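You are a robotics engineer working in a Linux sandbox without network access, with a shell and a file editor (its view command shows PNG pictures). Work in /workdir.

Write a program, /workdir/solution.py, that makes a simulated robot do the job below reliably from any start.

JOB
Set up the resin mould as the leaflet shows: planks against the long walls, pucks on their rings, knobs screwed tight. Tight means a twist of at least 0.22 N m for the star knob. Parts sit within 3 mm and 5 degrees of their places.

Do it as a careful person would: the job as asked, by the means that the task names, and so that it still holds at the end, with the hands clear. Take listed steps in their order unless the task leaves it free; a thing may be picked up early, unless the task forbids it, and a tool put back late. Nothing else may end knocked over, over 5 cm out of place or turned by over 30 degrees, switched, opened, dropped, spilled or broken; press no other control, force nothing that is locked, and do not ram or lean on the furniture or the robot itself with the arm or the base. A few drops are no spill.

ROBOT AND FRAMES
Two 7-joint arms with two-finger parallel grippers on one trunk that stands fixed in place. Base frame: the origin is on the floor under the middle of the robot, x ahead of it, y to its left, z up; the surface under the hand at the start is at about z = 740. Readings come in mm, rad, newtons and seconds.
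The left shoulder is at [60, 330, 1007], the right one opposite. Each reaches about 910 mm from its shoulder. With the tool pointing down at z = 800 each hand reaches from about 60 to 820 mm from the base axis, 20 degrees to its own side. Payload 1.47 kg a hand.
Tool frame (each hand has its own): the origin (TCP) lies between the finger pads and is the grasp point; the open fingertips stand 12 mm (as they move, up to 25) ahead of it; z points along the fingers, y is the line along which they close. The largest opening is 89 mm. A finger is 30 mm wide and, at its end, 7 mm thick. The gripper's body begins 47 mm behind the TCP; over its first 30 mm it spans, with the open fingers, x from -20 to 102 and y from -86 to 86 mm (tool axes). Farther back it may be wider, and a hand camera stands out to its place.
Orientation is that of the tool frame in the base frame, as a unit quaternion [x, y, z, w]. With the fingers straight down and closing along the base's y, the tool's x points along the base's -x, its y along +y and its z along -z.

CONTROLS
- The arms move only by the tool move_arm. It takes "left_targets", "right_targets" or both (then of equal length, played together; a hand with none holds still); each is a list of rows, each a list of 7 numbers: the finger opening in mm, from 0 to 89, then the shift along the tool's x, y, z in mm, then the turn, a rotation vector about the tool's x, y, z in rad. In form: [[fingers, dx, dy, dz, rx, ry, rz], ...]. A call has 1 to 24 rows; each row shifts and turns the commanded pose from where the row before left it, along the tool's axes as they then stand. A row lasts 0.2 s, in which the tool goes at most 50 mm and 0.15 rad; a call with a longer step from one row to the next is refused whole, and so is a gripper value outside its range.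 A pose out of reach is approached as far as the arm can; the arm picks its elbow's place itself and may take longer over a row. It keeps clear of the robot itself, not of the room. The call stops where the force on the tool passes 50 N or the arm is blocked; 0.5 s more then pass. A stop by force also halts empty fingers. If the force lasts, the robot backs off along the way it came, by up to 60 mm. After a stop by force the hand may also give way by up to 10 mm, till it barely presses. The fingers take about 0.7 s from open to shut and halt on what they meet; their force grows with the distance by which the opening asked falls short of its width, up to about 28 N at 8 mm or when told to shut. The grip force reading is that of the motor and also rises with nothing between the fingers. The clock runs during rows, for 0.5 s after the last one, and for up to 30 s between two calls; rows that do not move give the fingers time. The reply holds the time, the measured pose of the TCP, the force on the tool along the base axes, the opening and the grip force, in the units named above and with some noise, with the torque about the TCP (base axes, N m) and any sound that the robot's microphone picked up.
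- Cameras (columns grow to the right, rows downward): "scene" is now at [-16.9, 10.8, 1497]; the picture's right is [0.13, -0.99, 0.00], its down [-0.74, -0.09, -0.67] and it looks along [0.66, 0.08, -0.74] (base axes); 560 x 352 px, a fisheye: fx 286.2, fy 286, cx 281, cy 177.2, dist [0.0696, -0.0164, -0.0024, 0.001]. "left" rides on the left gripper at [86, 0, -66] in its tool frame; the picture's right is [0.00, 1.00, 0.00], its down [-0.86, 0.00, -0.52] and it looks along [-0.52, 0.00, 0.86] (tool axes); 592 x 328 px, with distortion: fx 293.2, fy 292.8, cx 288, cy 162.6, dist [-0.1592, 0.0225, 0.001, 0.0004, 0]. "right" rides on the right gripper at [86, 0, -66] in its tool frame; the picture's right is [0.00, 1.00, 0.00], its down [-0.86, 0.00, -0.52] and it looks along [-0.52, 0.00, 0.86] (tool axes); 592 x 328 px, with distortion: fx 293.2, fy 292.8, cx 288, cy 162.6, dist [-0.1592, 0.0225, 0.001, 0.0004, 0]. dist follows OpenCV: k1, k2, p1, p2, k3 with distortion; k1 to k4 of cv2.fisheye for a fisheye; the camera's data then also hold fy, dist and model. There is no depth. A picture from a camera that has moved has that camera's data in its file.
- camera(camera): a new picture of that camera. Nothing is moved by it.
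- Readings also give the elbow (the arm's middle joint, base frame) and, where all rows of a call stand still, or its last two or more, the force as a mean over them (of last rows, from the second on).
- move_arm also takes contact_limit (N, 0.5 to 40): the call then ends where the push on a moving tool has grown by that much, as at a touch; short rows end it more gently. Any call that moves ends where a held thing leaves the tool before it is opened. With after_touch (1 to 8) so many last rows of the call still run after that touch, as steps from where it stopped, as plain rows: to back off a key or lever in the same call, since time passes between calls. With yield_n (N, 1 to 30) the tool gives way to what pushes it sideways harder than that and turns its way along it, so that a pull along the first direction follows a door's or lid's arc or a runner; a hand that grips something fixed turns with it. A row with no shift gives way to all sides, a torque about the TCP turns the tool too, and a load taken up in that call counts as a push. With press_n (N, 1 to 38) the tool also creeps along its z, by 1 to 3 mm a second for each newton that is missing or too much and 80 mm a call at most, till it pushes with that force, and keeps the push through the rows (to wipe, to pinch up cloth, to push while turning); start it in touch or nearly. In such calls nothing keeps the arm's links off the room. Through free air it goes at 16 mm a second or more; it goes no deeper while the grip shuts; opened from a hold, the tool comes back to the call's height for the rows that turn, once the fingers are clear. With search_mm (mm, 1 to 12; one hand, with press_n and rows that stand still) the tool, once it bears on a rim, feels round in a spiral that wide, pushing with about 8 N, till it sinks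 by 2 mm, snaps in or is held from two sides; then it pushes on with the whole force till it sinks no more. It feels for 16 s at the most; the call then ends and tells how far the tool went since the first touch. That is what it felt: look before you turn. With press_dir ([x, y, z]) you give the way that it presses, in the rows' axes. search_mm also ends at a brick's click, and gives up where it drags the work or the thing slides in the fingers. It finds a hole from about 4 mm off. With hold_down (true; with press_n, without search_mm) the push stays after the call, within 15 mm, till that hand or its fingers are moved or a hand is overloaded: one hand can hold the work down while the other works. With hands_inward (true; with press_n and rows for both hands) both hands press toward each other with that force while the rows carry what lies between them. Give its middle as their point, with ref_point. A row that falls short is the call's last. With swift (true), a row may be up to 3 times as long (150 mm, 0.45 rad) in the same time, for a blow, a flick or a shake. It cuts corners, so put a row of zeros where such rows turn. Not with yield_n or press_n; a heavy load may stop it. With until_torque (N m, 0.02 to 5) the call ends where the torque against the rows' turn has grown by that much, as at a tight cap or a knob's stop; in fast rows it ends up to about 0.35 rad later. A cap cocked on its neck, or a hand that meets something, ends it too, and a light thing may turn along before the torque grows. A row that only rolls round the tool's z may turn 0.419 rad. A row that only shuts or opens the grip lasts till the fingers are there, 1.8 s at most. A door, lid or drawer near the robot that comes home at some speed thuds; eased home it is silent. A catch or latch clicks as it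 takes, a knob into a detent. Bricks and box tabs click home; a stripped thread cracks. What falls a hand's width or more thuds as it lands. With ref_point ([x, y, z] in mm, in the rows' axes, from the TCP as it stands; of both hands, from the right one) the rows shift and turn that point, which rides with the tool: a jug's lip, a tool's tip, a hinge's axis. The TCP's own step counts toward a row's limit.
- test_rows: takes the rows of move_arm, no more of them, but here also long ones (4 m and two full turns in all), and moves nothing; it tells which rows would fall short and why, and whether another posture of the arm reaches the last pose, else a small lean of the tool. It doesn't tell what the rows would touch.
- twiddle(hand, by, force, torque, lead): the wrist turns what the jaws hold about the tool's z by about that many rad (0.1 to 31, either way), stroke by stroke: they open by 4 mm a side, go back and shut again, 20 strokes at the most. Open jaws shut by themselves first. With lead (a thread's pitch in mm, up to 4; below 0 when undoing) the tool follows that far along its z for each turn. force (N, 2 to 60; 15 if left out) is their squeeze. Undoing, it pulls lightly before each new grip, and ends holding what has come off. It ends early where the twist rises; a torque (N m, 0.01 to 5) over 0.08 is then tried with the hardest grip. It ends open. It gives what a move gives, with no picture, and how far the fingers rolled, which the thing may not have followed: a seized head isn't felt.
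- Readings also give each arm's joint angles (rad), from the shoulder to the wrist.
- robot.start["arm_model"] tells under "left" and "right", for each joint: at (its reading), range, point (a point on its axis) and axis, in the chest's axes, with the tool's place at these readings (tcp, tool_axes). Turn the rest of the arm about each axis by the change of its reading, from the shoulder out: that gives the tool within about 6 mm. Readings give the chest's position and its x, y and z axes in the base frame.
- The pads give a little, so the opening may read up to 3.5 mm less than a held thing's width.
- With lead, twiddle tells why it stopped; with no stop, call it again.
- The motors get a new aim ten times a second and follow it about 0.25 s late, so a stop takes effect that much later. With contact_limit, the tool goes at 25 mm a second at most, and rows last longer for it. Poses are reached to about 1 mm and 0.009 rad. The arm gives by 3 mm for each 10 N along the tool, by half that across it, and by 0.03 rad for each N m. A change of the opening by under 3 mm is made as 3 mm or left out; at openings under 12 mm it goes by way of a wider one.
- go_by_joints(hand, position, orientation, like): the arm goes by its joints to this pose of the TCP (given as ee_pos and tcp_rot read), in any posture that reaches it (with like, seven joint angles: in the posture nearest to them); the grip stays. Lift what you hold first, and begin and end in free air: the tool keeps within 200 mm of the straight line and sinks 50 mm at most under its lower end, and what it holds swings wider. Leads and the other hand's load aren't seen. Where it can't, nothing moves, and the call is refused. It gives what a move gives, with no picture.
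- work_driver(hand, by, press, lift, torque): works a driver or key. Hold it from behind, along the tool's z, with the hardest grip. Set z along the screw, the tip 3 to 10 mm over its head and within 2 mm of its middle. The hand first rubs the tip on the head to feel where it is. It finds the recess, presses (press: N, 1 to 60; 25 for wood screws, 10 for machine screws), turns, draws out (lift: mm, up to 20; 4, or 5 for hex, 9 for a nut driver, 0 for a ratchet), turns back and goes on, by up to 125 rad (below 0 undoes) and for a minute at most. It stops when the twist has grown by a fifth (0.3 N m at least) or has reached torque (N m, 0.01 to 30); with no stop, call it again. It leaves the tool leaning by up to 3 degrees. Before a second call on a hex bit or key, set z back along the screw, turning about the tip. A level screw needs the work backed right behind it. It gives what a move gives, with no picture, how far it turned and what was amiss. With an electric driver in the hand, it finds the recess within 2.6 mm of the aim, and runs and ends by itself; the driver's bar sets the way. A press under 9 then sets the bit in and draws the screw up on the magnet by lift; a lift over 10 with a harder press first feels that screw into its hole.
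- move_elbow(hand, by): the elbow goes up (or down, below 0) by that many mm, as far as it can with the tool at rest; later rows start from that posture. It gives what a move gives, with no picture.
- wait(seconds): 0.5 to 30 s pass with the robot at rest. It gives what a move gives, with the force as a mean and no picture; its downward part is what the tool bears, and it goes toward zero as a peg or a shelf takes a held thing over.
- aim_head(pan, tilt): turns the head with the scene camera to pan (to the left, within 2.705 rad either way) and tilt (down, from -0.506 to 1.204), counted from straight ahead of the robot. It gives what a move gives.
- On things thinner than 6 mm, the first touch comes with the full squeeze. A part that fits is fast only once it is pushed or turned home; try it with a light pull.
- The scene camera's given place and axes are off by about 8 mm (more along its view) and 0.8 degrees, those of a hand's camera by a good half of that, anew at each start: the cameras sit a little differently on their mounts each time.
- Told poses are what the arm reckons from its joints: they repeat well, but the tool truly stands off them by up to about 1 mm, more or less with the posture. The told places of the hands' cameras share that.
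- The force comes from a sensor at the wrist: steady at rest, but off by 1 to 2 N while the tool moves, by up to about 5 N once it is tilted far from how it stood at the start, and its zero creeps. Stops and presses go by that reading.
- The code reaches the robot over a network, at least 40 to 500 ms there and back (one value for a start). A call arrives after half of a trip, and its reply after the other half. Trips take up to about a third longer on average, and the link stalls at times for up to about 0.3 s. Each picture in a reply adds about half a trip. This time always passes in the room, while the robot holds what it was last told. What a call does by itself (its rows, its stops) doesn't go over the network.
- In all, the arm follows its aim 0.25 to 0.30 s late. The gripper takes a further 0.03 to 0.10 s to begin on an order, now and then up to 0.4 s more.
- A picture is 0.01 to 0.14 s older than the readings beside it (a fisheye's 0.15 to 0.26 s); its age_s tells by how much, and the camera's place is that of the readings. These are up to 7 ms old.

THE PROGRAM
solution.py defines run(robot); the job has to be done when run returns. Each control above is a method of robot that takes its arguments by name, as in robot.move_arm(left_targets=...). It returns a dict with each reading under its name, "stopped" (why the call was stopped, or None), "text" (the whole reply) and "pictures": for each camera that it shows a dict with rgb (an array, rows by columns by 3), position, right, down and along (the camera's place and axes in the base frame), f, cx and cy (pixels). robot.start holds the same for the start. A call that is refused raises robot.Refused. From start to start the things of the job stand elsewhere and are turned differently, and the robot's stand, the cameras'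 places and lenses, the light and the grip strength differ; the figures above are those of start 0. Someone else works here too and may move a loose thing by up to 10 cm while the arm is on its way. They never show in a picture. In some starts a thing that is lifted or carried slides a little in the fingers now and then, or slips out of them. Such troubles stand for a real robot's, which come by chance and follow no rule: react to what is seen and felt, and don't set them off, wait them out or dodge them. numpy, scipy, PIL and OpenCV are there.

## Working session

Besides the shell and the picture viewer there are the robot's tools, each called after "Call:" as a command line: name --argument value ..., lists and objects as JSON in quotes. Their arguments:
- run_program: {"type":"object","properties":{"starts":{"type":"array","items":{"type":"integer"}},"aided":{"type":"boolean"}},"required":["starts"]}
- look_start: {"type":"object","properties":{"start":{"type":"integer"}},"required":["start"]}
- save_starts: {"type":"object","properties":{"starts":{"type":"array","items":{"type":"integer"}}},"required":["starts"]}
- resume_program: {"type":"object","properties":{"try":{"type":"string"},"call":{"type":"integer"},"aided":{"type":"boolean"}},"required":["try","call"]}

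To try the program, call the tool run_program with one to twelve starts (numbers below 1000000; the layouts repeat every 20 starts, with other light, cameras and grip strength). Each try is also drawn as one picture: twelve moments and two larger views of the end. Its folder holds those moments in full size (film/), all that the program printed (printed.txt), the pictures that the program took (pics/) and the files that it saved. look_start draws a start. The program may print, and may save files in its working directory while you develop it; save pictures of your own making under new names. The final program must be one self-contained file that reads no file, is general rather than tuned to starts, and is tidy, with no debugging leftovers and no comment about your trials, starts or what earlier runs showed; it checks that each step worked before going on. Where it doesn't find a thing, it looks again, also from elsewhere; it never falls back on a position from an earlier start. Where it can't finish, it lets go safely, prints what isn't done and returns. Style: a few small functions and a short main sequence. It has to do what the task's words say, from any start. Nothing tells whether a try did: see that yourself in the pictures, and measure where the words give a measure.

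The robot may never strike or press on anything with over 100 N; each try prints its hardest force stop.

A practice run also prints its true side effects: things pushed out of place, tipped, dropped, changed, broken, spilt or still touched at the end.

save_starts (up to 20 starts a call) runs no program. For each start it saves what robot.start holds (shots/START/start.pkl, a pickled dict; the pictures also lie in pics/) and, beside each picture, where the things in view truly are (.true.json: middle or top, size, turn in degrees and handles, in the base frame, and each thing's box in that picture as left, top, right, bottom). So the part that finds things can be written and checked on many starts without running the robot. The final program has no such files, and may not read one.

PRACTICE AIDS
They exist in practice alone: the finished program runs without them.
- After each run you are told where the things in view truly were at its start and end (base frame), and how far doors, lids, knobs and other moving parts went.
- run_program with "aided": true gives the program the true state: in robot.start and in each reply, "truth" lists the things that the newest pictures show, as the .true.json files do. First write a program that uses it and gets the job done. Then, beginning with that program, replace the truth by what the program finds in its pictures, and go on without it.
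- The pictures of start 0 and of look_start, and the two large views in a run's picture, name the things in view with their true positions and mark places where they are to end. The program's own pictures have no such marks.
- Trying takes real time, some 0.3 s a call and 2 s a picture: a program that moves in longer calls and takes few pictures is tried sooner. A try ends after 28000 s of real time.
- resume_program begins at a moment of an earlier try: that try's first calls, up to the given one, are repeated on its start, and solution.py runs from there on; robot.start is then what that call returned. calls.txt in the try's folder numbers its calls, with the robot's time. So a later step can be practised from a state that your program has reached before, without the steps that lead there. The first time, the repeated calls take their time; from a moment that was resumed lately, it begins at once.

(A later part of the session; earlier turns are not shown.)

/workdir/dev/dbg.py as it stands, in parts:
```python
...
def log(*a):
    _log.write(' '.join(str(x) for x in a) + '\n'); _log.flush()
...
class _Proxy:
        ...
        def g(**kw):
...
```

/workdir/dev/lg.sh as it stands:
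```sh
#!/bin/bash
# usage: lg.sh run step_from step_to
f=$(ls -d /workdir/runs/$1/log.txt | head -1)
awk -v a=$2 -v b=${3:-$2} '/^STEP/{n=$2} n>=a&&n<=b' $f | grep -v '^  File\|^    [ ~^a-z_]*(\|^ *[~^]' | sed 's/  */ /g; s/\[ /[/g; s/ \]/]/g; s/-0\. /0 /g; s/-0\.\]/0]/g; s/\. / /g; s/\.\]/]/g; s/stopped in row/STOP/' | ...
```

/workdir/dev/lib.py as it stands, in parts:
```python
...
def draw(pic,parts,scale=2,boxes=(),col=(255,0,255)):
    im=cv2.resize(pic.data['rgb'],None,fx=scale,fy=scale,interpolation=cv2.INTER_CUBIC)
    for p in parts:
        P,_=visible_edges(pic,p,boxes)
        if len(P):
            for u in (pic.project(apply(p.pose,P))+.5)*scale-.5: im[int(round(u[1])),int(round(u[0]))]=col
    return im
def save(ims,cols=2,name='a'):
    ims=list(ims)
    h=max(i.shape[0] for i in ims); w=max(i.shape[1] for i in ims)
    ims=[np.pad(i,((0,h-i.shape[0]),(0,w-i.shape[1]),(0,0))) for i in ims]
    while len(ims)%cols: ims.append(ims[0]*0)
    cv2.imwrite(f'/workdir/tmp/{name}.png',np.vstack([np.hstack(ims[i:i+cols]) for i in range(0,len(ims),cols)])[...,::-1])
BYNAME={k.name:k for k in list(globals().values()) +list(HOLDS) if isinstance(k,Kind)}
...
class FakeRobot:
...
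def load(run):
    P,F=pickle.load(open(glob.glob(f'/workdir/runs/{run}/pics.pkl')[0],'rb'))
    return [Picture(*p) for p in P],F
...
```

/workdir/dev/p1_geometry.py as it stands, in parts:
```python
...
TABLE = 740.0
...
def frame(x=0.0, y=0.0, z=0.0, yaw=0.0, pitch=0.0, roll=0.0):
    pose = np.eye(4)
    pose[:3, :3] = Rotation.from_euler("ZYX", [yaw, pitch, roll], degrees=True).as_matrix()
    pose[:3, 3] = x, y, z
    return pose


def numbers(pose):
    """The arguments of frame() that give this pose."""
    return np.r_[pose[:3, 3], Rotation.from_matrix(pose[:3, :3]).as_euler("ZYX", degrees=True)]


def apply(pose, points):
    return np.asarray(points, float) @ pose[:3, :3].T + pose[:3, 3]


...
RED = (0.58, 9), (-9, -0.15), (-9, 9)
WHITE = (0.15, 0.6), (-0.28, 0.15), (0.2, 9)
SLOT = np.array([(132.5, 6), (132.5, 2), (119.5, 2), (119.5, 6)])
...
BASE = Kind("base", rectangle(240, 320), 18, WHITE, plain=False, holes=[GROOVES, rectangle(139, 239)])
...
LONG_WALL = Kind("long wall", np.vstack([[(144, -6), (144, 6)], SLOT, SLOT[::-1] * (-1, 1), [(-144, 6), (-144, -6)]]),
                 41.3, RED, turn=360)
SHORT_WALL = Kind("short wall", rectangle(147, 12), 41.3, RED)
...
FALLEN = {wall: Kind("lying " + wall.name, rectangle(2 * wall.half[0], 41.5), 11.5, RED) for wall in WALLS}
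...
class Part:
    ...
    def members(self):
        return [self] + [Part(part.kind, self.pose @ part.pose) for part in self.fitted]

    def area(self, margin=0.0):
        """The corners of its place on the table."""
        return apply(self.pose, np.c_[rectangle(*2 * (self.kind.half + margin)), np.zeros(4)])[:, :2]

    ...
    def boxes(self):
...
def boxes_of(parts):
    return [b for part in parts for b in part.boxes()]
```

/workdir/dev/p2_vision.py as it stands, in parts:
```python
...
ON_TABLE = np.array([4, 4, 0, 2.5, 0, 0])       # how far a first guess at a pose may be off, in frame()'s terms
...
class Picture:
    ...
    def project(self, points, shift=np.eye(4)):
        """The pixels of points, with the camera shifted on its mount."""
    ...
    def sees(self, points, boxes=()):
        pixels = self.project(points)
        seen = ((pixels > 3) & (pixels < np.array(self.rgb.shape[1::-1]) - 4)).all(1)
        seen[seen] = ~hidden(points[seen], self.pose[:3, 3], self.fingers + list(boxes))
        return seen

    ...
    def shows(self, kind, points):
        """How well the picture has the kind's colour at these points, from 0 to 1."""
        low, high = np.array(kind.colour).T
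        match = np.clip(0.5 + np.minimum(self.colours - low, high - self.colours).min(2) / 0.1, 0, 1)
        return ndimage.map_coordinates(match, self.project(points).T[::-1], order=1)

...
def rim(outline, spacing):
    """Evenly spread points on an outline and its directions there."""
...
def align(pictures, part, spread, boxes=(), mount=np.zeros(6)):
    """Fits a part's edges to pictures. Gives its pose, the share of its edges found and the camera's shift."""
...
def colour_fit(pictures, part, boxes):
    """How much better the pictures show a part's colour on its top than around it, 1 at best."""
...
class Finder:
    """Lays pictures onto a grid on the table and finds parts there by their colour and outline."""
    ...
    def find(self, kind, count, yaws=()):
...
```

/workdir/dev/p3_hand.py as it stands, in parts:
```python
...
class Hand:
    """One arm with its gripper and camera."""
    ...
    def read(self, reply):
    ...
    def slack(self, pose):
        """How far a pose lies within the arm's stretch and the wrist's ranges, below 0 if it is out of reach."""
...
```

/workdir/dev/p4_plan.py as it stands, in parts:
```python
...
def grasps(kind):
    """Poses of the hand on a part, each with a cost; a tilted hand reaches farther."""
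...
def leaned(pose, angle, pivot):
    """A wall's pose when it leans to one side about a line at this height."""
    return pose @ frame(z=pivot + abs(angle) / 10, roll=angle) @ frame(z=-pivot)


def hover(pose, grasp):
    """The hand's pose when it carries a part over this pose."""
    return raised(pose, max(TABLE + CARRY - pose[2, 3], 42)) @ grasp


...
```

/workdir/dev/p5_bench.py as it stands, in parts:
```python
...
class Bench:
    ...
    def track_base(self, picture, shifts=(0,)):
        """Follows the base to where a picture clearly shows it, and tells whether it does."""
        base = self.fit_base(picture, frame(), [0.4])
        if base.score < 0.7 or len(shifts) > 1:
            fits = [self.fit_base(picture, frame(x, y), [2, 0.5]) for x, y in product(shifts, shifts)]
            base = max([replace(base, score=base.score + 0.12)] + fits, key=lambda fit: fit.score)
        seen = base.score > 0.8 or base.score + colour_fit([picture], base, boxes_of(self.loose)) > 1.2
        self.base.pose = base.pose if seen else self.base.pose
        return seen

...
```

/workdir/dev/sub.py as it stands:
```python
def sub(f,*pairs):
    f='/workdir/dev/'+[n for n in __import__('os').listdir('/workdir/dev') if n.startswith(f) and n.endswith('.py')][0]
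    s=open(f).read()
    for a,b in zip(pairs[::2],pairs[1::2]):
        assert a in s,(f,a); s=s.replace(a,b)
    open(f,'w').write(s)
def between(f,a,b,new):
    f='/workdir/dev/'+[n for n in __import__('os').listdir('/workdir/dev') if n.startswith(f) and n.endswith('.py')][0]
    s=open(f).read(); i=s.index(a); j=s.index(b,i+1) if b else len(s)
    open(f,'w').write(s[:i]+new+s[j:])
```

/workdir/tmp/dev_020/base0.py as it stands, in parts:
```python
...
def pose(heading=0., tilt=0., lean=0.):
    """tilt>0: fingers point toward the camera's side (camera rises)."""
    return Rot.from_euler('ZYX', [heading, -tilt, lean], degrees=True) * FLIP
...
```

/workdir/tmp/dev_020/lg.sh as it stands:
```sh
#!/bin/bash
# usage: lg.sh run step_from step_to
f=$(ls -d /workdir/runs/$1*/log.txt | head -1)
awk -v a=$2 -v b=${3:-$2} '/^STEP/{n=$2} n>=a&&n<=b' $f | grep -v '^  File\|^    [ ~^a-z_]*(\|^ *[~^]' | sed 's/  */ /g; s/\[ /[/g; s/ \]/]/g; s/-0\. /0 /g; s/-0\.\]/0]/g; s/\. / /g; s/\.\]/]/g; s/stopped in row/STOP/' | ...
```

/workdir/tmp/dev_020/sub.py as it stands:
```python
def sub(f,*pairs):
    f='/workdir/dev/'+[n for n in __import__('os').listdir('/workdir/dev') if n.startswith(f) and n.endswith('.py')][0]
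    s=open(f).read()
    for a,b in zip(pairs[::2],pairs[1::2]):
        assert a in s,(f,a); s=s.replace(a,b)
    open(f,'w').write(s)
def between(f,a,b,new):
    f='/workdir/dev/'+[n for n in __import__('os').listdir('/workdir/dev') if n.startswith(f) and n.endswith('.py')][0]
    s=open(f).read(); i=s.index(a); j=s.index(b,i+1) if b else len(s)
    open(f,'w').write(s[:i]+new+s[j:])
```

View /workdir/tmp/a.png

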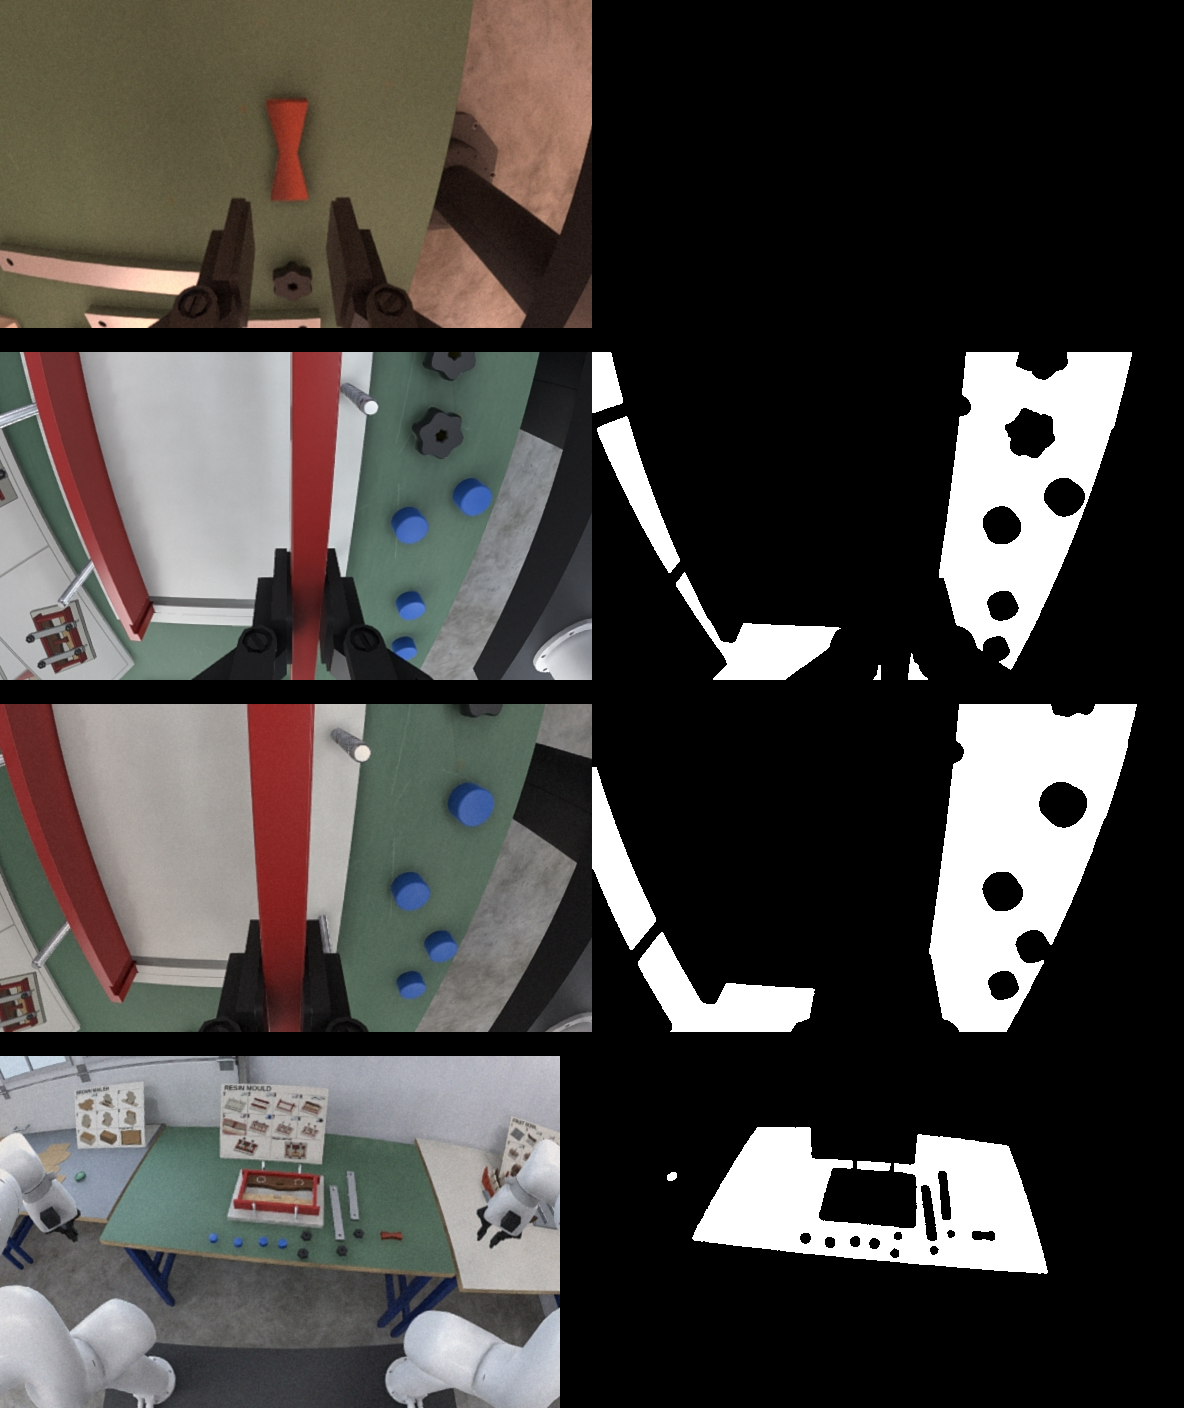

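```bash
cd /workdir; cat > tmp/e.py <<'E'
exec(open('dev/sub.py').read())
between('p2','''    @cached_property
    def green''','    def shows(','''    def tones(self, blur):
        """How purple, blue and bright each pixel is."""
        logs = np.log(cv2.GaussianBlur(self.rgb, (0, 0), blur) + 2)
        return logs @ np.array([(1, -2, 1), (-1, 0, 1), (1 / 3, 1 / 3, 1 / 3)]).T

    @cached_property
    def green(self):
        """Where the table shows: it is the least purple thing in sight, whatever the camera's colour cast."""
        purple, blue, bright = self.tones(2.0).transpose(2, 0, 1)
        lit = bright > np.log(35)
        table = lit & (purple < np.percentile(purple[lit], 2) + 0.1)
        usual = np.median(purple[table]), np.median(blue[table])
        purple, blue, _ = self.tones(0.9).transpose(2, 0, 1)
        return lit & (purple < usual[0] + 0.2) & (np.abs(blue - usual[1]) < 0.25)

    @cached_property
    def colours(self):
        """The tones of each pixel against those of the table around it."""
        tones = self.tones(0.6)
        sums = np.dstack([tones, np.ones(tones.shape[:2])]) * self.green[..., None]
        sums = cv2.GaussianBlur(sums, (0, 0), 40) + 0.02 * sums.mean((0, 1)) + 1e-9
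        return tones - sums[..., :3] / sums[..., 3:]

''')
E
python3 tmp/e.py; cat > dev/t25.py <<'E'
exec(open('dev/lib.py').read())
def old(p):
    red, green, blue = cv2.split(cv2.blur(p.rgb, (3, 3)))
    return (red * blue < 0.84 * green ** 2) & (green > red) & (green > 0.88 * blue) & (green > 35)
R=[];C=[]
for run in sys.argv[2:]:
    raw,F=pickle.load(open(f'runs/{run}/pics.pkl','rb'))
    fits={}
    for f in F:
        if f[6]>0.7 and f[0]>14 and not np.any(f[4][2:3]>2): fits.setdefault(f[0],{})[f[1]]=f
    for n,r in enumerate(raw):
        if r[2] is None and n>40 and n%5: continue
        p=Picture(*r); g=p.green; o=old(p); t=np.median(p.tones(1)[g],0)
        R.append((run,n,r[2] is None,g.mean(),o.mean(),(g&~o).mean(),(o&~g).mean(),*t))
        for name,f in fits.get(n,{}).items():
            part=Part(BYNAME[name],f[3],fitted=[Part(BYNAME[a],b) for a,b in f[7]])
            for m in part.members():
                pts,d=rim(m.kind.outline,4.0); pr=apply(m.pose@m.kind.lie,np.c_[pts-3*d[:,::-1]*(1,-1),np.full(len(pts),m.kind.height+.5)])
                pr=pr[p.sees(pr,list(f[5])+part.boxes())]
                if len(pr)>12:
                    u=np.rint(p.project(pr)).astype(int); C.append((run,n,r[2] is None,m.kind.name,*np.median(p.colours[u[:,1],u[:,0]],0),*t))
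pickle.dump((R,C),open(f'tmp/col{sys.argv[1]}.pkl','wb'))
E
A=$(ls runs | grep '^02[0-4]'); python3 dev/t25.py 0 $(echo "$A" | awk 'NR%2') & python3 dev/t25.py 1 $(echo "$A" | awk 'NR%2==0'); wait; cat > dev/t26.py <<'E'
exec(open('dev/lib.py').read())
R,C=[a+b for a,b in zip(*[pickle.load(open(f'tmp/col{i}.pkl','rb')) for i in (0,1)])]
A=np.array([r[3:] for r in R]); print(len(R),np.percentile(A,[0,1,10,50,90,99,100],axis=0))
for k in sorted({c[3] for c in C}):
    V=np.array([c[4:7] for c in C if c[3]==k and not c[2]]); print(k,len(V),*np.percentile(V,[0,2,50,98,100],axis=0).T.round(2).tolist(),BYNAME[k].colour)
ims=[]
for i in list(np.argsort(-A[:,2])[[0,12,24,36]])+list(np.argsort(-A[:,3])[[0,3]])+list(np.argsort(A[:,0])[[0,3]]):
    raw,F=pickle.load(open(f'runs/{R[i][0]}/pics.pkl','rb')); p=Picture(*raw[R[i][1]]); print(R[i][:2]); ims+=[cv2.resize(x,(296,164)) for x in (p.data['rgb'],np.dstack([p.green*255]*3).astype(np.uint8))]
save(ims,4)
E
python3 dev/t26.py
```

```text
1449 [[ 0.12  0.    0.    0.   -0.44 -0.41  4.27]
 [ 0.13  0.    0.    0.   -0.43 -0.39  4.33]
 [ 0.17  0.16  0.    0.   -0.41  0.07  4.45]
 [ 0.33  0.33  0.    0.   -0.37  0.15  4.59]
 [ 0.6   0.59  0.    0.01 -0.33  0.24  4.74]
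 [ 0.73  0.72  0.4   0.01 -0.24  0.34  4.88]
 [ 0.84  0.84  0.77  0.01 -0.21  0.34  5.03]]
base 344 [0.3, 0.31, 0.35, 0.51, 0.75] [-0.48, -0.29, -0.1, -0.08, -0.01] [0.52, 0.6, 0.73, 0.93, 1.04] ((0.15, 0.6), (-0.28, 0.15), (0.2, 9))
bow tie 211 [0.71, 0.72, 0.81, 0.89, 0.92] [-1.05, -0.97, -0.77, -0.62, -0.6] [-0.59, -0.51, -0.14, 0.03, 0.05] ((0.45, 9), (-9, -0.3), (-9, 0.5))
clamp bar 288 [0.26, 0.29, 0.36, 0.4, 0.42] [-0.2, -0.16, -0.04, -0.01, 0.05] [0.23, 0.37, 0.71, 1.03, 1.14] ((0.22, 0.65), (-0.2, 0.2), (0.05, 9))
dark plank 221 [0.39, 0.4, 0.44, 0.48, 0.7] [-0.86, -0.81, -0.6, -0.49, -0.43] [-0.98, -0.78, -0.44, -0.1, -0.08] ((0.25, 0.9), (-1.0, -0.18), (-9, 0.4))
long wall 649 [0.6, 0.79, 1.31, 1.48, 1.53] [-1.27, -1.23, -1.05, -0.47, -0.34] [-0.5, -0.43, -0.08, 0.36, 0.48] ((0.58, 9), (-9, -0.15), (-9, 9))
lying long wall 22 [1.27, 1.27, 1.35, 1.44, 1.45] [-1.21, -1.21, -1.1, -1.03, -1.02] [-0.39, -0.38, -0.08, 0.15, 0.19] ((0.58, 9), (-9, -0.15), (-9, 9))
lying short wall 11 [1.28, 1.3, 1.43, 1.48, 1.49] [-1.25, -1.25, -1.2, -1.06, -1.04] [-0.43, -0.42, -0.12, 0.09, 0.12] ((0.58, 9), (-9, -0.15), (-9, 9))
pale plank 235 [0.23, 0.25, 0.29, 0.34, 0.43] [-0.58, -0.55, -0.49, -0.42, -0.37] [-0.15, -0.08, 0.18, 0.65, 0.77] ((0.1, 0.55), (-0.9, -0.22), (0.33, 9))
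puck 183 [0.34, 0.39, 0.47, 0.52, 0.52] [0.62, 0.68, 0.89, 1.14, 1.29] [-0.65, -0.57, 0.09, 0.3, 0.33] ((-9, 9), (0.35, 9), (-9, 9))
short wall 397 [0.48, 0.67, 1.27, 1.48, 1.55] [-1.34, -1.24, -1.02, -0.42, -0.26] [-0.57, -0.43, -0.09, 0.36, 0.52] ((0.58, 9), (-9, -0.15), (-9, 9))
star knob 200 [0.28, 0.3, 0.38, 0.42, 0.44] [-0.07, -0.05, -0.01, 0.04, 0.06] [-1.16, -1.08, -0.45, 0.03, 0.12] ((0.15, 0.75), (-0.3, 0.3), (-9, -0.1))
('024_start35', 25)
('024_start35', 27)
('024_start35', 9)
('021_start19', 11)
('024_start31', 35)
('024_start21', 75)
('020_start2', 29)
('024_start35', 0)
```

View /workdir/tmp/a.png

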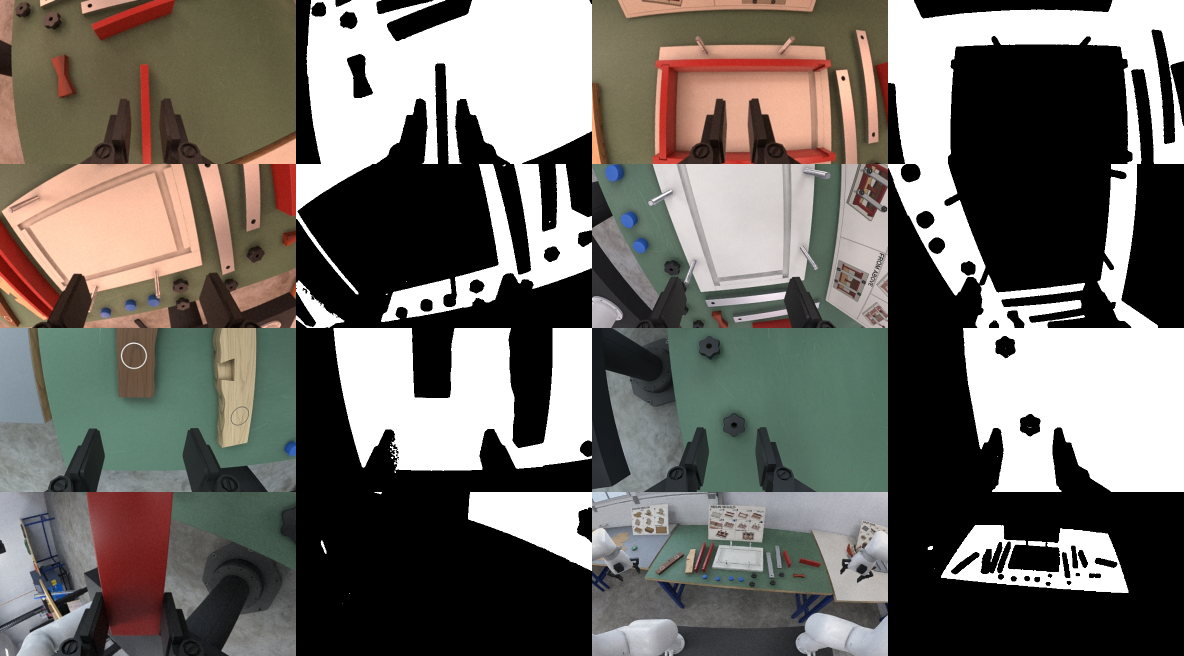

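```bash
cd /workdir; cat > tmp/e.py <<'E'
exec(open('dev/sub.py').read())
sub('p1','WHITE = (0.15, 0.6), (-0.28, 0.15), (0.2, 9)','WHITE = (0.15, 0.65), (-0.33, 0.15), (0.2, 9)')
E
python3 tmp/e.py; cat > dev/t27.py <<'E'
exec(open('dev/lib.py').read())
R=[]; rng=np.random.default_rng(1)
for run in sys.argv[2:]:
    raw,F=pickle.load(open(f'runs/{run}/pics.pkl','rb')); done=set()
    for f in F:
        if f[1]!='base' or f[0]<14 or f[0] in done or raw[f[0]][2] is None: continue
        done.add(f[0]); p=Picture(*raw[f[0]]); fitted=[Part(BYNAME[a],b) for a,b in f[7]]
        base=Part(BASE,f[3],fitted=fitted); others=list(f[5])[len(base.boxes()):]
        c=colour_fit([p],base,others); row=[run,f[0],len(fitted),f[6],c]
        if rng.random()<0.35:
            d=rng.choice([15,30,60])*rng.choice([-1,1]); b=Part(BASE,f[3]@(frame(d) if rng.random()<.5 else frame(0,d)),fitted=fitted)
            b.pose,s,_=align([p],b,ON_TABLE*.4,b.boxes()+others); row+=[s,colour_fit([p],b,others),norm((b.pose-f[3])[:2,3])]
        R.append(row)
pickle.dump(R,open(f'tmp/col{sys.argv[1]}.pkl','wb'))
E
A=$(ls runs | grep '^02[34]' | grep -v start1$); python3 dev/t27.py 0 $(echo "$A" | awk 'NR%2') & python3 dev/t27.py 1 $(echo "$A" | awk 'NR%2==0'); wait; python3 - <<'E'
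import pickle,numpy as np
R=sum([pickle.load(open(f'/workdir/tmp/col{i}.pkl','rb')) for i in (0,1)],[])
T=np.array([r[3:5] for r in R]); Fa=np.array([r[5:] for r in R if len(r)>5 and r[7]>8])
print(len(T),np.percentile(np.c_[T,T.sum(1)],[0,1,5,50],axis=0).round(2)); print(len(Fa),np.percentile(np.c_[Fa[:,:2],Fa[:,:2].sum(1)],[50,90,97,100],axis=0).round(2))
for r in sorted(R,key=lambda r:r[3]+r[4])[:8]: print(r[:3],round(r[3],2),round(r[4],2))
for r in sorted([r for r in R if len(r)>5 and r[7]>8],key=lambda r:-r[5]-r[6])[:6]: print(r[:3],np.round(r[5:],2))
E
```

```text
364 [[0.47 0.   0.8 ]
 [0.55 0.15 1.04]
 [0.6  0.62 1.28]
 [0.77 0.87 1.6 ]]
140 [[0.44 0.28 0.71]
 [0.59 0.67 1.19]
 [0.7  0.88 1.41]
 [0.87 0.94 1.73]]
['024_start37', 22, 1] 0.8 0.0
['024_start37', 27, 1] 0.81 0.11
['024_start22', 24, 1] 0.84 0.1
['024_start34', 26, 1] 0.77 0.27
['024_start22', 19, 0] 1.0 0.04
['024_start31', 24, 1] 0.9 0.16
['023_start12', 93, 17] 0.57 0.57
['024_start31', 29, 2] 0.91 0.27
['024_start21', 24, 1] [ 0.8   0.93 13.43]
['024_start35', 26, 2] [ 0.71  0.79 27.66]
['023_start5', 26, 2] [ 0.71  0.75 27.59]
['024_start37', 17, 0] [ 0.52  0.91 59.75]
['023_start5', 21, 1] [ 0.87  0.54 13.89]
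['024_start31', 42, 5] [ 0.47  0.94 60.2 ]
```

```bash
cd /workdir; cat > tmp/e.py <<'E'
exec(open('dev/sub.py').read())
sub('p5','base.score > 0.8 or base.score + colour_fit([picture], base, boxes_of(self.loose)) > 1.2','base.score > 0.7 or base.score + colour_fit([picture], base, boxes_of(self.loose)) > 1')
E
python3 tmp/e.py; dev/lg.sh 024_start29 3 | head -44 | cut -c1-150; dev/lg.sh 024_start34 2 | grep -B4 -A1 'slipped\|stopped on' | grep -v '^DO\|^--' | cut -c1-150
```

```text
STEP 3 short wall [0 126] call 109 base [639.9 8.1 -5.7]
 110 l 18 [-349.3 479.6 260 40.7 0 0] err [-2.4 -1.2 -0.5 0.3 0.2 -0.2] F [-0.1 -0.2 0] T [4 1 -1] w 18.5 
TRUE long mould wall [565.0, 15.0, 773.0] -96.0 tilt 0 rel [-75 -1 33]
 way right cost 13.4 grasp [-4.2 0 67.8 0 -10 0] goal [131.7 -381.8 0 7.7 0 0] slack 34 60 0.0 True
 113 r 12 [182 -375 164.8 7.7 -10 0] err [-0.5 -0.1 0.6 0 0.1 -0.1] F [-0.1 0.1 0.2] T [-3 0 1] w 0.0 
 refine 25 clamp bar [10.5 -279.1 0 9.1] moved [5.5 -2.1 -0.8] 0.99
 refine 25 short wall [190 -374.8 0 100.5] moved [-0.9 -3.7 2.8] 0.97
 way right cost 14.4 grasp [-4.2 0 67.8 0 -10 0] goal [160.5 -380.3 0 10.5 0 0] slack 30 59 0.0 True
 116 r 1 [185.9 -375.6 164.8 10.5 -10 0] err [0 1.1 -0.4 0.3 0.1 -0.1] F [-0.2 0 0.1] T [-1 -2 1] w 0.0 
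DO drag
 117 r 1 [185.9 -374.5 164.4 10.8 -9.9 -0.1] err [0 0.1 -1.3 0 0 0] F [-0.1 0 0.1] T [-2 0 1] w 0.0 
 118 r 4 [185.9 -375.6 102.8 10.5 -10 0] err [0.3 0.6 1.7 0.1 -0.3 -0.2] F [-0.2 -0.1 1.1] T [0 1 2] w 0.0 
 119 r 16 [185.9 -375.6 64.8 10.5 -10 0] err [-0.2 0.1 1.8 0 0.1 0.4] F [-0.9 0.2 3] T [-2 4 0] w 0.0 
 120 r 6 [185.7 -375.5 66.6 10.5 -9.9 0.4] err [0.4 0 0.1 0 -0.1 -0.1] F [-1.5 0.2 5] T [-1 4 0] w 0.0 
 121 r 4 [156.6 -380.9 66.7 10.5 -10 0.3] err [-1 0.5 -4.3 0.1 0.2 0.1] F [0.1 0.4 0.5] T [-7 4 0] w 0.0 
 122 r 6 [156.4 -381.1 164.8 10.5 -10 0] err [-0.2 -0.8 -0.2 -0.2 0 -0.1] F [0.2 0.3 -0.2] T [-4 4 1] w 0.0 
 way right cost 7.9 grasp [-0.3 0 41.1 0 -30 0] goal [0 126 12 0 0 0] slack 24 43 24.0 True
 123 r 13 [160.5 -380 138.1 -79.5 -30 0] err [0.4 -0.9 1.7 -0.2 0 0.3] F [-0.3 0 1.1] T [7 -4 5] w 24.1 
 refine 26 clamp bar [13.5 -297.7 0 6.2] moved [0 -18.9 -2.9] 0.25
 refine 26 short wall [155.6 -377.5 0 101.3] moved [3.7 4.3 0.8] -0.07
 refine 26 short wall [171.1 -393.4 0 101.3] moved [-1.5 2 3.6] 0.43
 refine 26 lying short wall [183.4 -376.1 0 101.4] moved [0.5 -0.2 0.1] 0.99
 way right cost 11.5 grasp [-4.2 0 38 0 -10 0] goal [154 -382 0 11.4 0 0] slack 37 61 0.0 True
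 126 r 13 [179.3 -376.9 135 11.4 -10 0] err [-0.3 0.1 -0.3 0 -0.2 0] F [-0.1 -0.2 0.2] T [2 0 2] w 0.0 
DO drag
 127 r 1 [179 -376.8 134.7 11.3 -10.2 0] err [-0.2 -0.2 0.1 -0.1 0 0] F [-0.3 -0.2 0.3] T [1 -2 1] w 0.0 
 128 r 4 [179.3 -376.9 73 11.4 -10 0] err [0.1 0.3 0.8 -0.1 0.2 -0.1] F [-0.2 0.1 0.5] T [-2 -2 1] w 0.0 
 129 r 16 [179.3 -376.9 35 11.4 -10 0] err [0.4 0.3 3.1 -0.1 0.4 -0.1] F [0.1 -0.2 1] T [1 0 1] w 0.0 STOP 16 (right 
 130 r 6 [179.7 -376.6 38.1 11.2 -9.6 -0.1] err [0.5 0.1 0.1 0.3 -0.6 0.1] F [0.5 0.1 4.8] T [1 5 0] w 0.0 
 131 r 4 [150.8 -382.4 38.2 11.6 -10.2 -0.1] err [1.4 0 0 0.1 0 -0.1] F [1.4 -0.1 4.4] T [0 3 1] w 0.0 
 132 r 5 [149.9 -382.8 135 11.4 -10 0] err [-2.1 -0.5 -4.1 -0.4 0 0.3] F [-0.1 0.1 0.2] T [-3 0 0] w 0.0 [-0.5 0.8 0.6 1.3 -0.5 1 0.1]
 way right cost 7.8 grasp [-53.3 0 29.4 0 -20 0] goal [154 -382 55 -78.6 0 0] slack 33 31 53.5 True
 133 r 13 [143.5 -329.7 126.4 -78.6 -20 0] err [0.2 -0.2 0.4 -0.1 0 -0.1] F [0 0.2 1] T [1 3 1] w 53.3 
 refine 27 short wall [13.9 -339.7 0 6.1] moved [3 0.7 0.4] 0.97
 refine 27 clamp bar [10.5 -279 0 9.2] moved [0 0 0] 0.97
 refine 27 lying short wall [155.4 -382 0 101.2] moved [-0.3 -1.4 -0.1] 0.99
 way right cost 8.8 grasp [-53.3 0 29.4 0 -20 0] goal [155.4 -382 55 -78.8 0 0] slack 31 29 53.5 True
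 136 r 1 [145.1 -329.7 126.4 -78.8 -20 0] err [0.1 0.6 -0.5 0.3 0 -0.2] F [0.2 0.4 0.4] T [-4 5 0] w 53.3 
 137 r 2 [145.1 -329.7 51.9 -78.8 -20 0] err [-0.5 0.2 0.1 -0.2 0 0] F [0.2 0 0.3] T [1 3 0] w 53.3 
 138 r 5 [145.1 -329.7 29.4 -78.8 -20 0] err [0.9 -0.2 -0.3 0.1 -0.2 0.4] F [-0.3 0 0.5] T [2 -3 3] w 53.3 
 139 r 1 [146 -329.9 29.1 -78.7 -20.2 0.4] err [-0.1 0 0 0 0.1 0.1] F [-0.1 0.2 0.5] T [0 -2 1] w 42.2 
 140 r 5 [145.1 -330.1 126.1 -78.8 -20.1 0] err [-0.1 -1 -0.9 -0.1 0.2 -0.3] F [-0.1 0.2 -0.7] T [1 0 2] w 42.2 
DO stand_up
 141 r 12 [-241.3 -48.6 146.3 -8.8 -14.1 46.8] err [-0.2 0 0.2 0.3 -0.1 -0.1] F [0 -0.3 -0.5] T [0 10 3] w 42.2 
 88 l 2 [-19.8 203.8 91.2 -0.2 0 0] err [0.1 -1.6 -0.1 -0.1 0.1 0] F [-0.3 -0.2 0.1] T [3 -3 0] w 24.5 
 89 l 11 [-19.8 203.8 38.9 -0.2 0 0] err [0.2 0.2 0.4 -0.1 0.1 0] F [-0.4 -0.1 0] T [1 -5 0] w 24.5 
 90 l 1 [-19.7 204 39.3 -0.3 0.1 0] err [0 0 0.2 0 0 0] F [-0.1 -0.1 0] T [0 -19 0] w 12.1 
 91 l 5 [-19.7 203.8 136.5 -0.2 0.1 0] err [0 0 -0.4 -0.1 -0.2 0] F [-0.4 -0.2 0] T [3 -6 -1] w 0.0 STOP 5 (left ha 
TROUBLE the long wall slipped out
 132 l 2 [-17.1 205.5 91.2 0.3 0 0] err [-0.2 -0.4 -0.4 -0.5 0.2 0.3] F [-0.7 0 0.2] T [0 -11 0] w 24.5 
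 133 l 11 [-17.1 205.5 38.9 0.3 0 0] err [-0.3 0.2 0.8 0.1 0.2 -0.2] F [-0.4 0 0] T [-2 -5 0] w 24.5 
 134 l 1 [-17.4 205.7 39.7 0.4 0.2 -0.2] err [-0.1 0 0.1 -0.1 -0.6 0.1] F [-0.3 0.1 -0.1] T [-5 -17 -1] w 12.1 
 135 l 5 [-17.5 205.5 136.8 0.3 -0.3 0] err [1 0.2 0.1 0.1 0.3 -0.2] F [-0.4 -0.1 0] T [1 -5 0] w 0.0 STOP 5 (left ha 
TROUBLE the long wall slipped out
 193 r 11 [-19.3 -479.9 38.9 -0.3 0 0] err [0.3 -0.3 0.3 0.2 -0.5 -0.3] F [0.2 -0.4 -0.2] T [6 2 1] w 24.5 
 194 r 1 [-19 -480.2 39.2 -0.1 -0.5 -0.3] err [-0.1 0 0 0 0 0] F [0.1 -0.4 0.1] T [5 11 1] w 12.1 
 195 r 5 [-19.1 -479.9 136.2 -0.3 -0.5 0] err [-0.2 -0.1 -0.2 -0.3 0 0.1] F [0 -0.6 -1.5] T [10 -1 0] w 12.1 
 196 r 13 [-76 -0.2 136.2 -90 -0.5 0] err [24.7 -211 -0.2 39.2 0 -0.1] F [0.1 -0.4 -0.4] T [6 0 1] w 0.0 STOP 8 (right h [0.1 0 0.2 2.3 0 0.8 1.3]
TROUBLE the right hand was stopped on its way
```

```bash
cd /workdir; grep -A14 '^STEP [34] ' runs/020_start9/log.txt | grep 'way\|refine.*short' | cut -c1-170 | tr -s ' '; cat > dev/t28.py <<'E'
exec(open('dev/lib.py').read())
h=Hand(FakeRobot(9),'right'); print(h.shoulder)
for s in range(20):
    print(s,Hand(FakeRobot(s),'right').shoulder.round(), end='; ')
print()
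p=frame(792,-383,740,95)
for lean in (0,9,14,18):
    out=[]
    for c,g in grasps(SHORT_WALL):
        for yaw in (0,180):
            for sg in (1,-1):
                st=leaned(p,sg*lean,28)@frame(yaw=yaw); out.append((round(min(h.slack(st@g),h.slack(hover(st,g)))),round(h.slack(st@g)),yaw,sg,numbers(g)[[0,2,4]].round().tolist()))
    print(lean,sorted(out)[-2:])
E
python3 dev/t28.py
```

```text
 way right cost 17.5 grasp [ -0.3 0. 41.1 0. -30. 0. ] goal [ 0. 126. 12. 0. 0. 0.] slack 32 43 True
 way right cost 18.2 grasp [ -0.3 0. 41.1 0. -30. 0. ] goal [ 0. 126. 12. 0. 0. 0.] slack 29 43 True
 way right cost 0.1 grasp [ 8. 0. 36.9 0. 0. 0. ] goal [ -0. -126. 12. 0. 0. -0.] slack 61 75 True
 way right cost 0.1 grasp [ 8. 0. 36.9 0. 0. 0. ] goal [ -0. -126. 12. 0. 0. -0.] slack 61 75 True
[  60.  -330.  1007.1]
0 [  60. -330. 1007.]; 1 [  60. -330. 1007.]; 2 [  60. -330. 1007.]; 3 [  60. -330. 1007.]; 4 [  60. -330. 1007.]; 5 [  60. -330. 1007.]; 6 [  60. -330. 1007.]; 7 [  60. -330. 1007.]; 8 [  60. -330. 1007.]; 9 [  60. -330. 1007.]; 10 [  60. -330. 1007.]; 11 [  60. -330. 1007.]; 12 [  60. -330. 1007.]; 13 [  60. -330. 1007.]; 14 [  60. -330. 1007.]; 15 [  60. -330. 1007.]; 16 [  60. -330. 1007.]; 17 [  60. -330. 1007.]; 18 [  60. -330. 1007.]; 19 [  60. -330. 1007.]; 
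0 [(-9, -7, 180, -1, [13.0, 41.0, -40.0]), (-9, -7, 180, 1, [13.0, 41.0, -40.0])]
9 [(25, 31, 180, -1, [14.0, 51.0, -30.0]), (25, 32, 180, -1, [1.0, 51.0, -20.0])]
14 [(46, 50, 180, -1, [-3.0, 51.0, -30.0]), (47, 53, 180, -1, [1.0, 51.0, -20.0])]
18 [(50, 50, 0, -1, [23.0, 39.0, -10.0]), (51, 51, 0, -1, [22.0, 49.0, -10.0])]
```

```bash
cd /workdir; python3 -c "
exec(open('dev/lib.py').read())
P,F=load('024_start34'); print(len(P))
save([cv2.resize(P[42].data['rgb'],None,fx=2,fy=2)[150:478,400:992]]+[P[i].data['rgb'] for i in (44,45,48)],2)
"; dev/lg.sh 024_start34 2 | grep -v '^ [0-9]* [lr] ' | tail -42 | grep 'long\|TROU' | cut -c1-140
```

```text
55
TROUBLE the right hand was stopped on its way
TRUE long mould wall [470.0, -239.0, 771.0] -45.0 tilt 98 rel [-47 -252 31]
STEP 2 long wall [-76 0] call 201 base [541 7.2 -5.5]
 refine 45 long wall [-26.4 -233.5 0 -39.3] moved [2.2 -11.9 178] -0.07
 refine 45 long wall [-17.6 -240.7 0 -39.3] moved [11.1 16.4 -4.3] -0.05
 refine 45 lying long wall [-47.7 -250.2 0 140.7] moved [11.6 -3.5 -0.2] 0.58
TROUBLE the fingers met something on their way to the lying long wall
STEP 2 long wall [-76 0] call 217 base [541.1 7.1 -5.5]
 refine 49 long wall [-26.5 -233.6 0 -39.2] moved [2.1 -11.8 178.1] -0.07
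 refine 49 long wall [-26.5 -233.7 0 -39.2] moved [-2.2 12.9 -2.5] -0.07
 refine 49 lying long wall [-47 -250.8 0 140.7] moved [12 0.3 -1.9] 0.59
TROUBLE the fingers met something on their way to the lying long wall
STEP 2 long wall [-76 0] call 233 base [541.1 7.1 -5.4]
 refine 53 long wall [-32.5 -244.7 0 140.9] moved [0.1 0.6 -1.8] 0.44
 refine 53 long wall [-21.7 -238.1 0 -39.1] moved [4.3 12.3 -2.3] -0.01
 refine 53 lying long wall [-4.5 -297.6 0 138.4] moved [0.2 4.2 -0.6] 0.47
TROUBLE the long wall is not where it was seen
```

View /workdir/tmp/a.png

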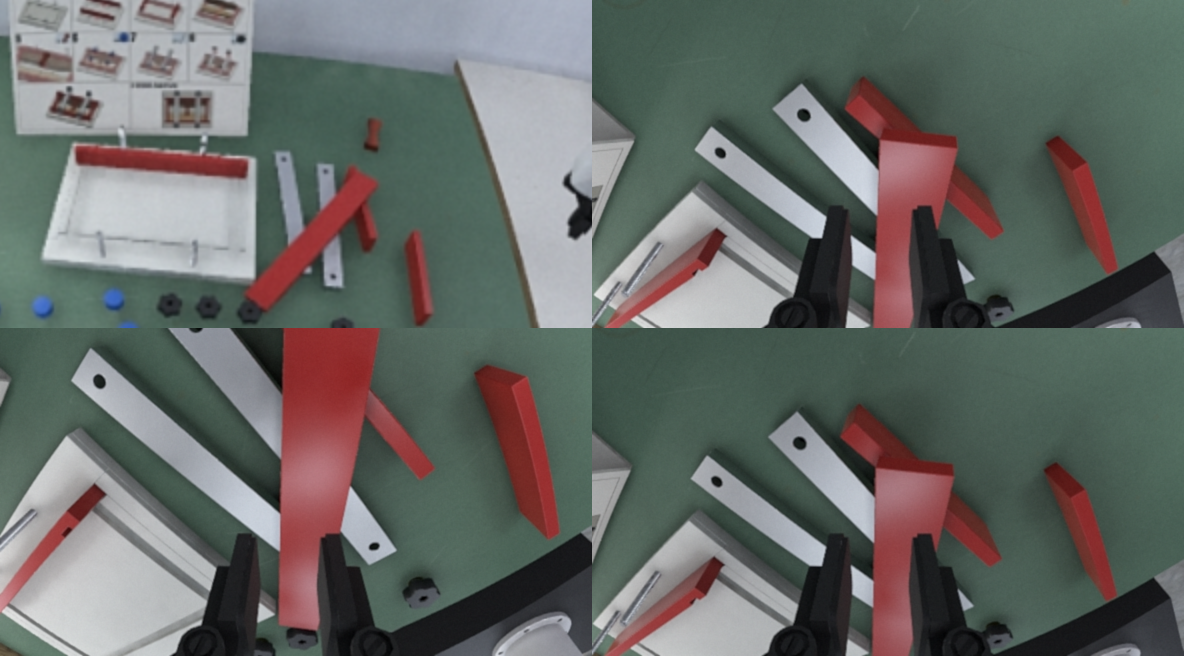

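```bash
cd /workdir; cat > dev/t29.py <<'E'
exec(open('dev/lib.py').read())
P,F=load('024_start34'); S=pickle.load(open('runs/024_start34/states.pkl','rb'))
base=Part(BASE,S[2][2],fitted=[Part(BYNAME[a],b) for a,b in S[2][6]])
others=[Part(BYNAME[a],b) for a,b in S[1][5] if a!='long wall']
boxes=boxes_of([base]+others); kind=FALLEN[LONG_WALL]; ims=[]
for pair in (44,45),(48,49),(52,53):
    pics=[P[i] for i in pair]; guess=Part(kind,frame(470,-239,740,-45)); best=None
    for level in (0,15,30,45):
        t=time.time()
        for found in Finder(pics,guess.area(60),[],boxes,TABLE+level).find(kind,1):
            for sp in (np.array([5,5,8,2.5,4,5]),)*2+(np.array([2,2,3,1,2,2]),):
                found.pose,share,_=align(pics,found,sp,boxes)
            c=colour_fit(pics,found,boxes)
            print(pair,level,round(found.score,2),numbers(found.pose).round(1),round(share,2),round(c,2),'%.1f'%(time.time()-t))
            if not best or share+c>best[0]: best=(share+c,found)
    ims+=[draw(p,[best[1]],1,col=(255,255,0)) for p in pics]
save(ims[:4],2)
E
python3 dev/t29.py
```

```text
(44, 45) 0 0.68 [ 466.3 -236.2  751.6  135.2    4.8    8.1] 0.68 0.69 1.9
(44, 45) 15 0.63 [ 470.7 -240.6  766.4  135.2    9.     7.4] 0.95 0.91 1.0
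(44, 45) 30 0.62 [ 465.3 -235.2  763.6  135.2    9.8    7.4] 0.74 0.89 1.1
(44, 45) 45 0.57 [ 470.6 -240.4  766.2  135.1    8.9    7.3] 0.95 0.91 1.0
(48, 49) 0 0.66 [ 460.5 -230.3  749.   135.2    5.9    8.1] 0.62 0.68 1.8
(48, 49) 15 0.62 [ 471.1 -241.   767.3  135.2    9.1    7.6] 0.93 0.91 1.0
(48, 49) 30 0.62 [ 470.5 -240.5  766.3  135.1    9.     7.4] 0.92 0.91 1.1
(48, 49) 45 0.58 [ 470.5 -240.5  766.3  135.1    9.     7.4] 0.91 0.91 0.9
(52, 53) 0 0.69 [ 470.1 -241.   765.5  135.3    9.5    9.2] 0.94 0.95 1.6
(52, 53) 15 0.71 [ 470.1 -240.9  765.5  135.3    9.4    9.2] 0.94 0.95 1.0
(52, 53) 30 0.72 [ 470.1 -241.   765.5  135.3    9.5    9.1] 0.94 0.95 1.0
(52, 53) 45 0.69 [ 470.1 -241.   765.6  135.3    9.5    9.3] 0.94 0.95 1.0
```

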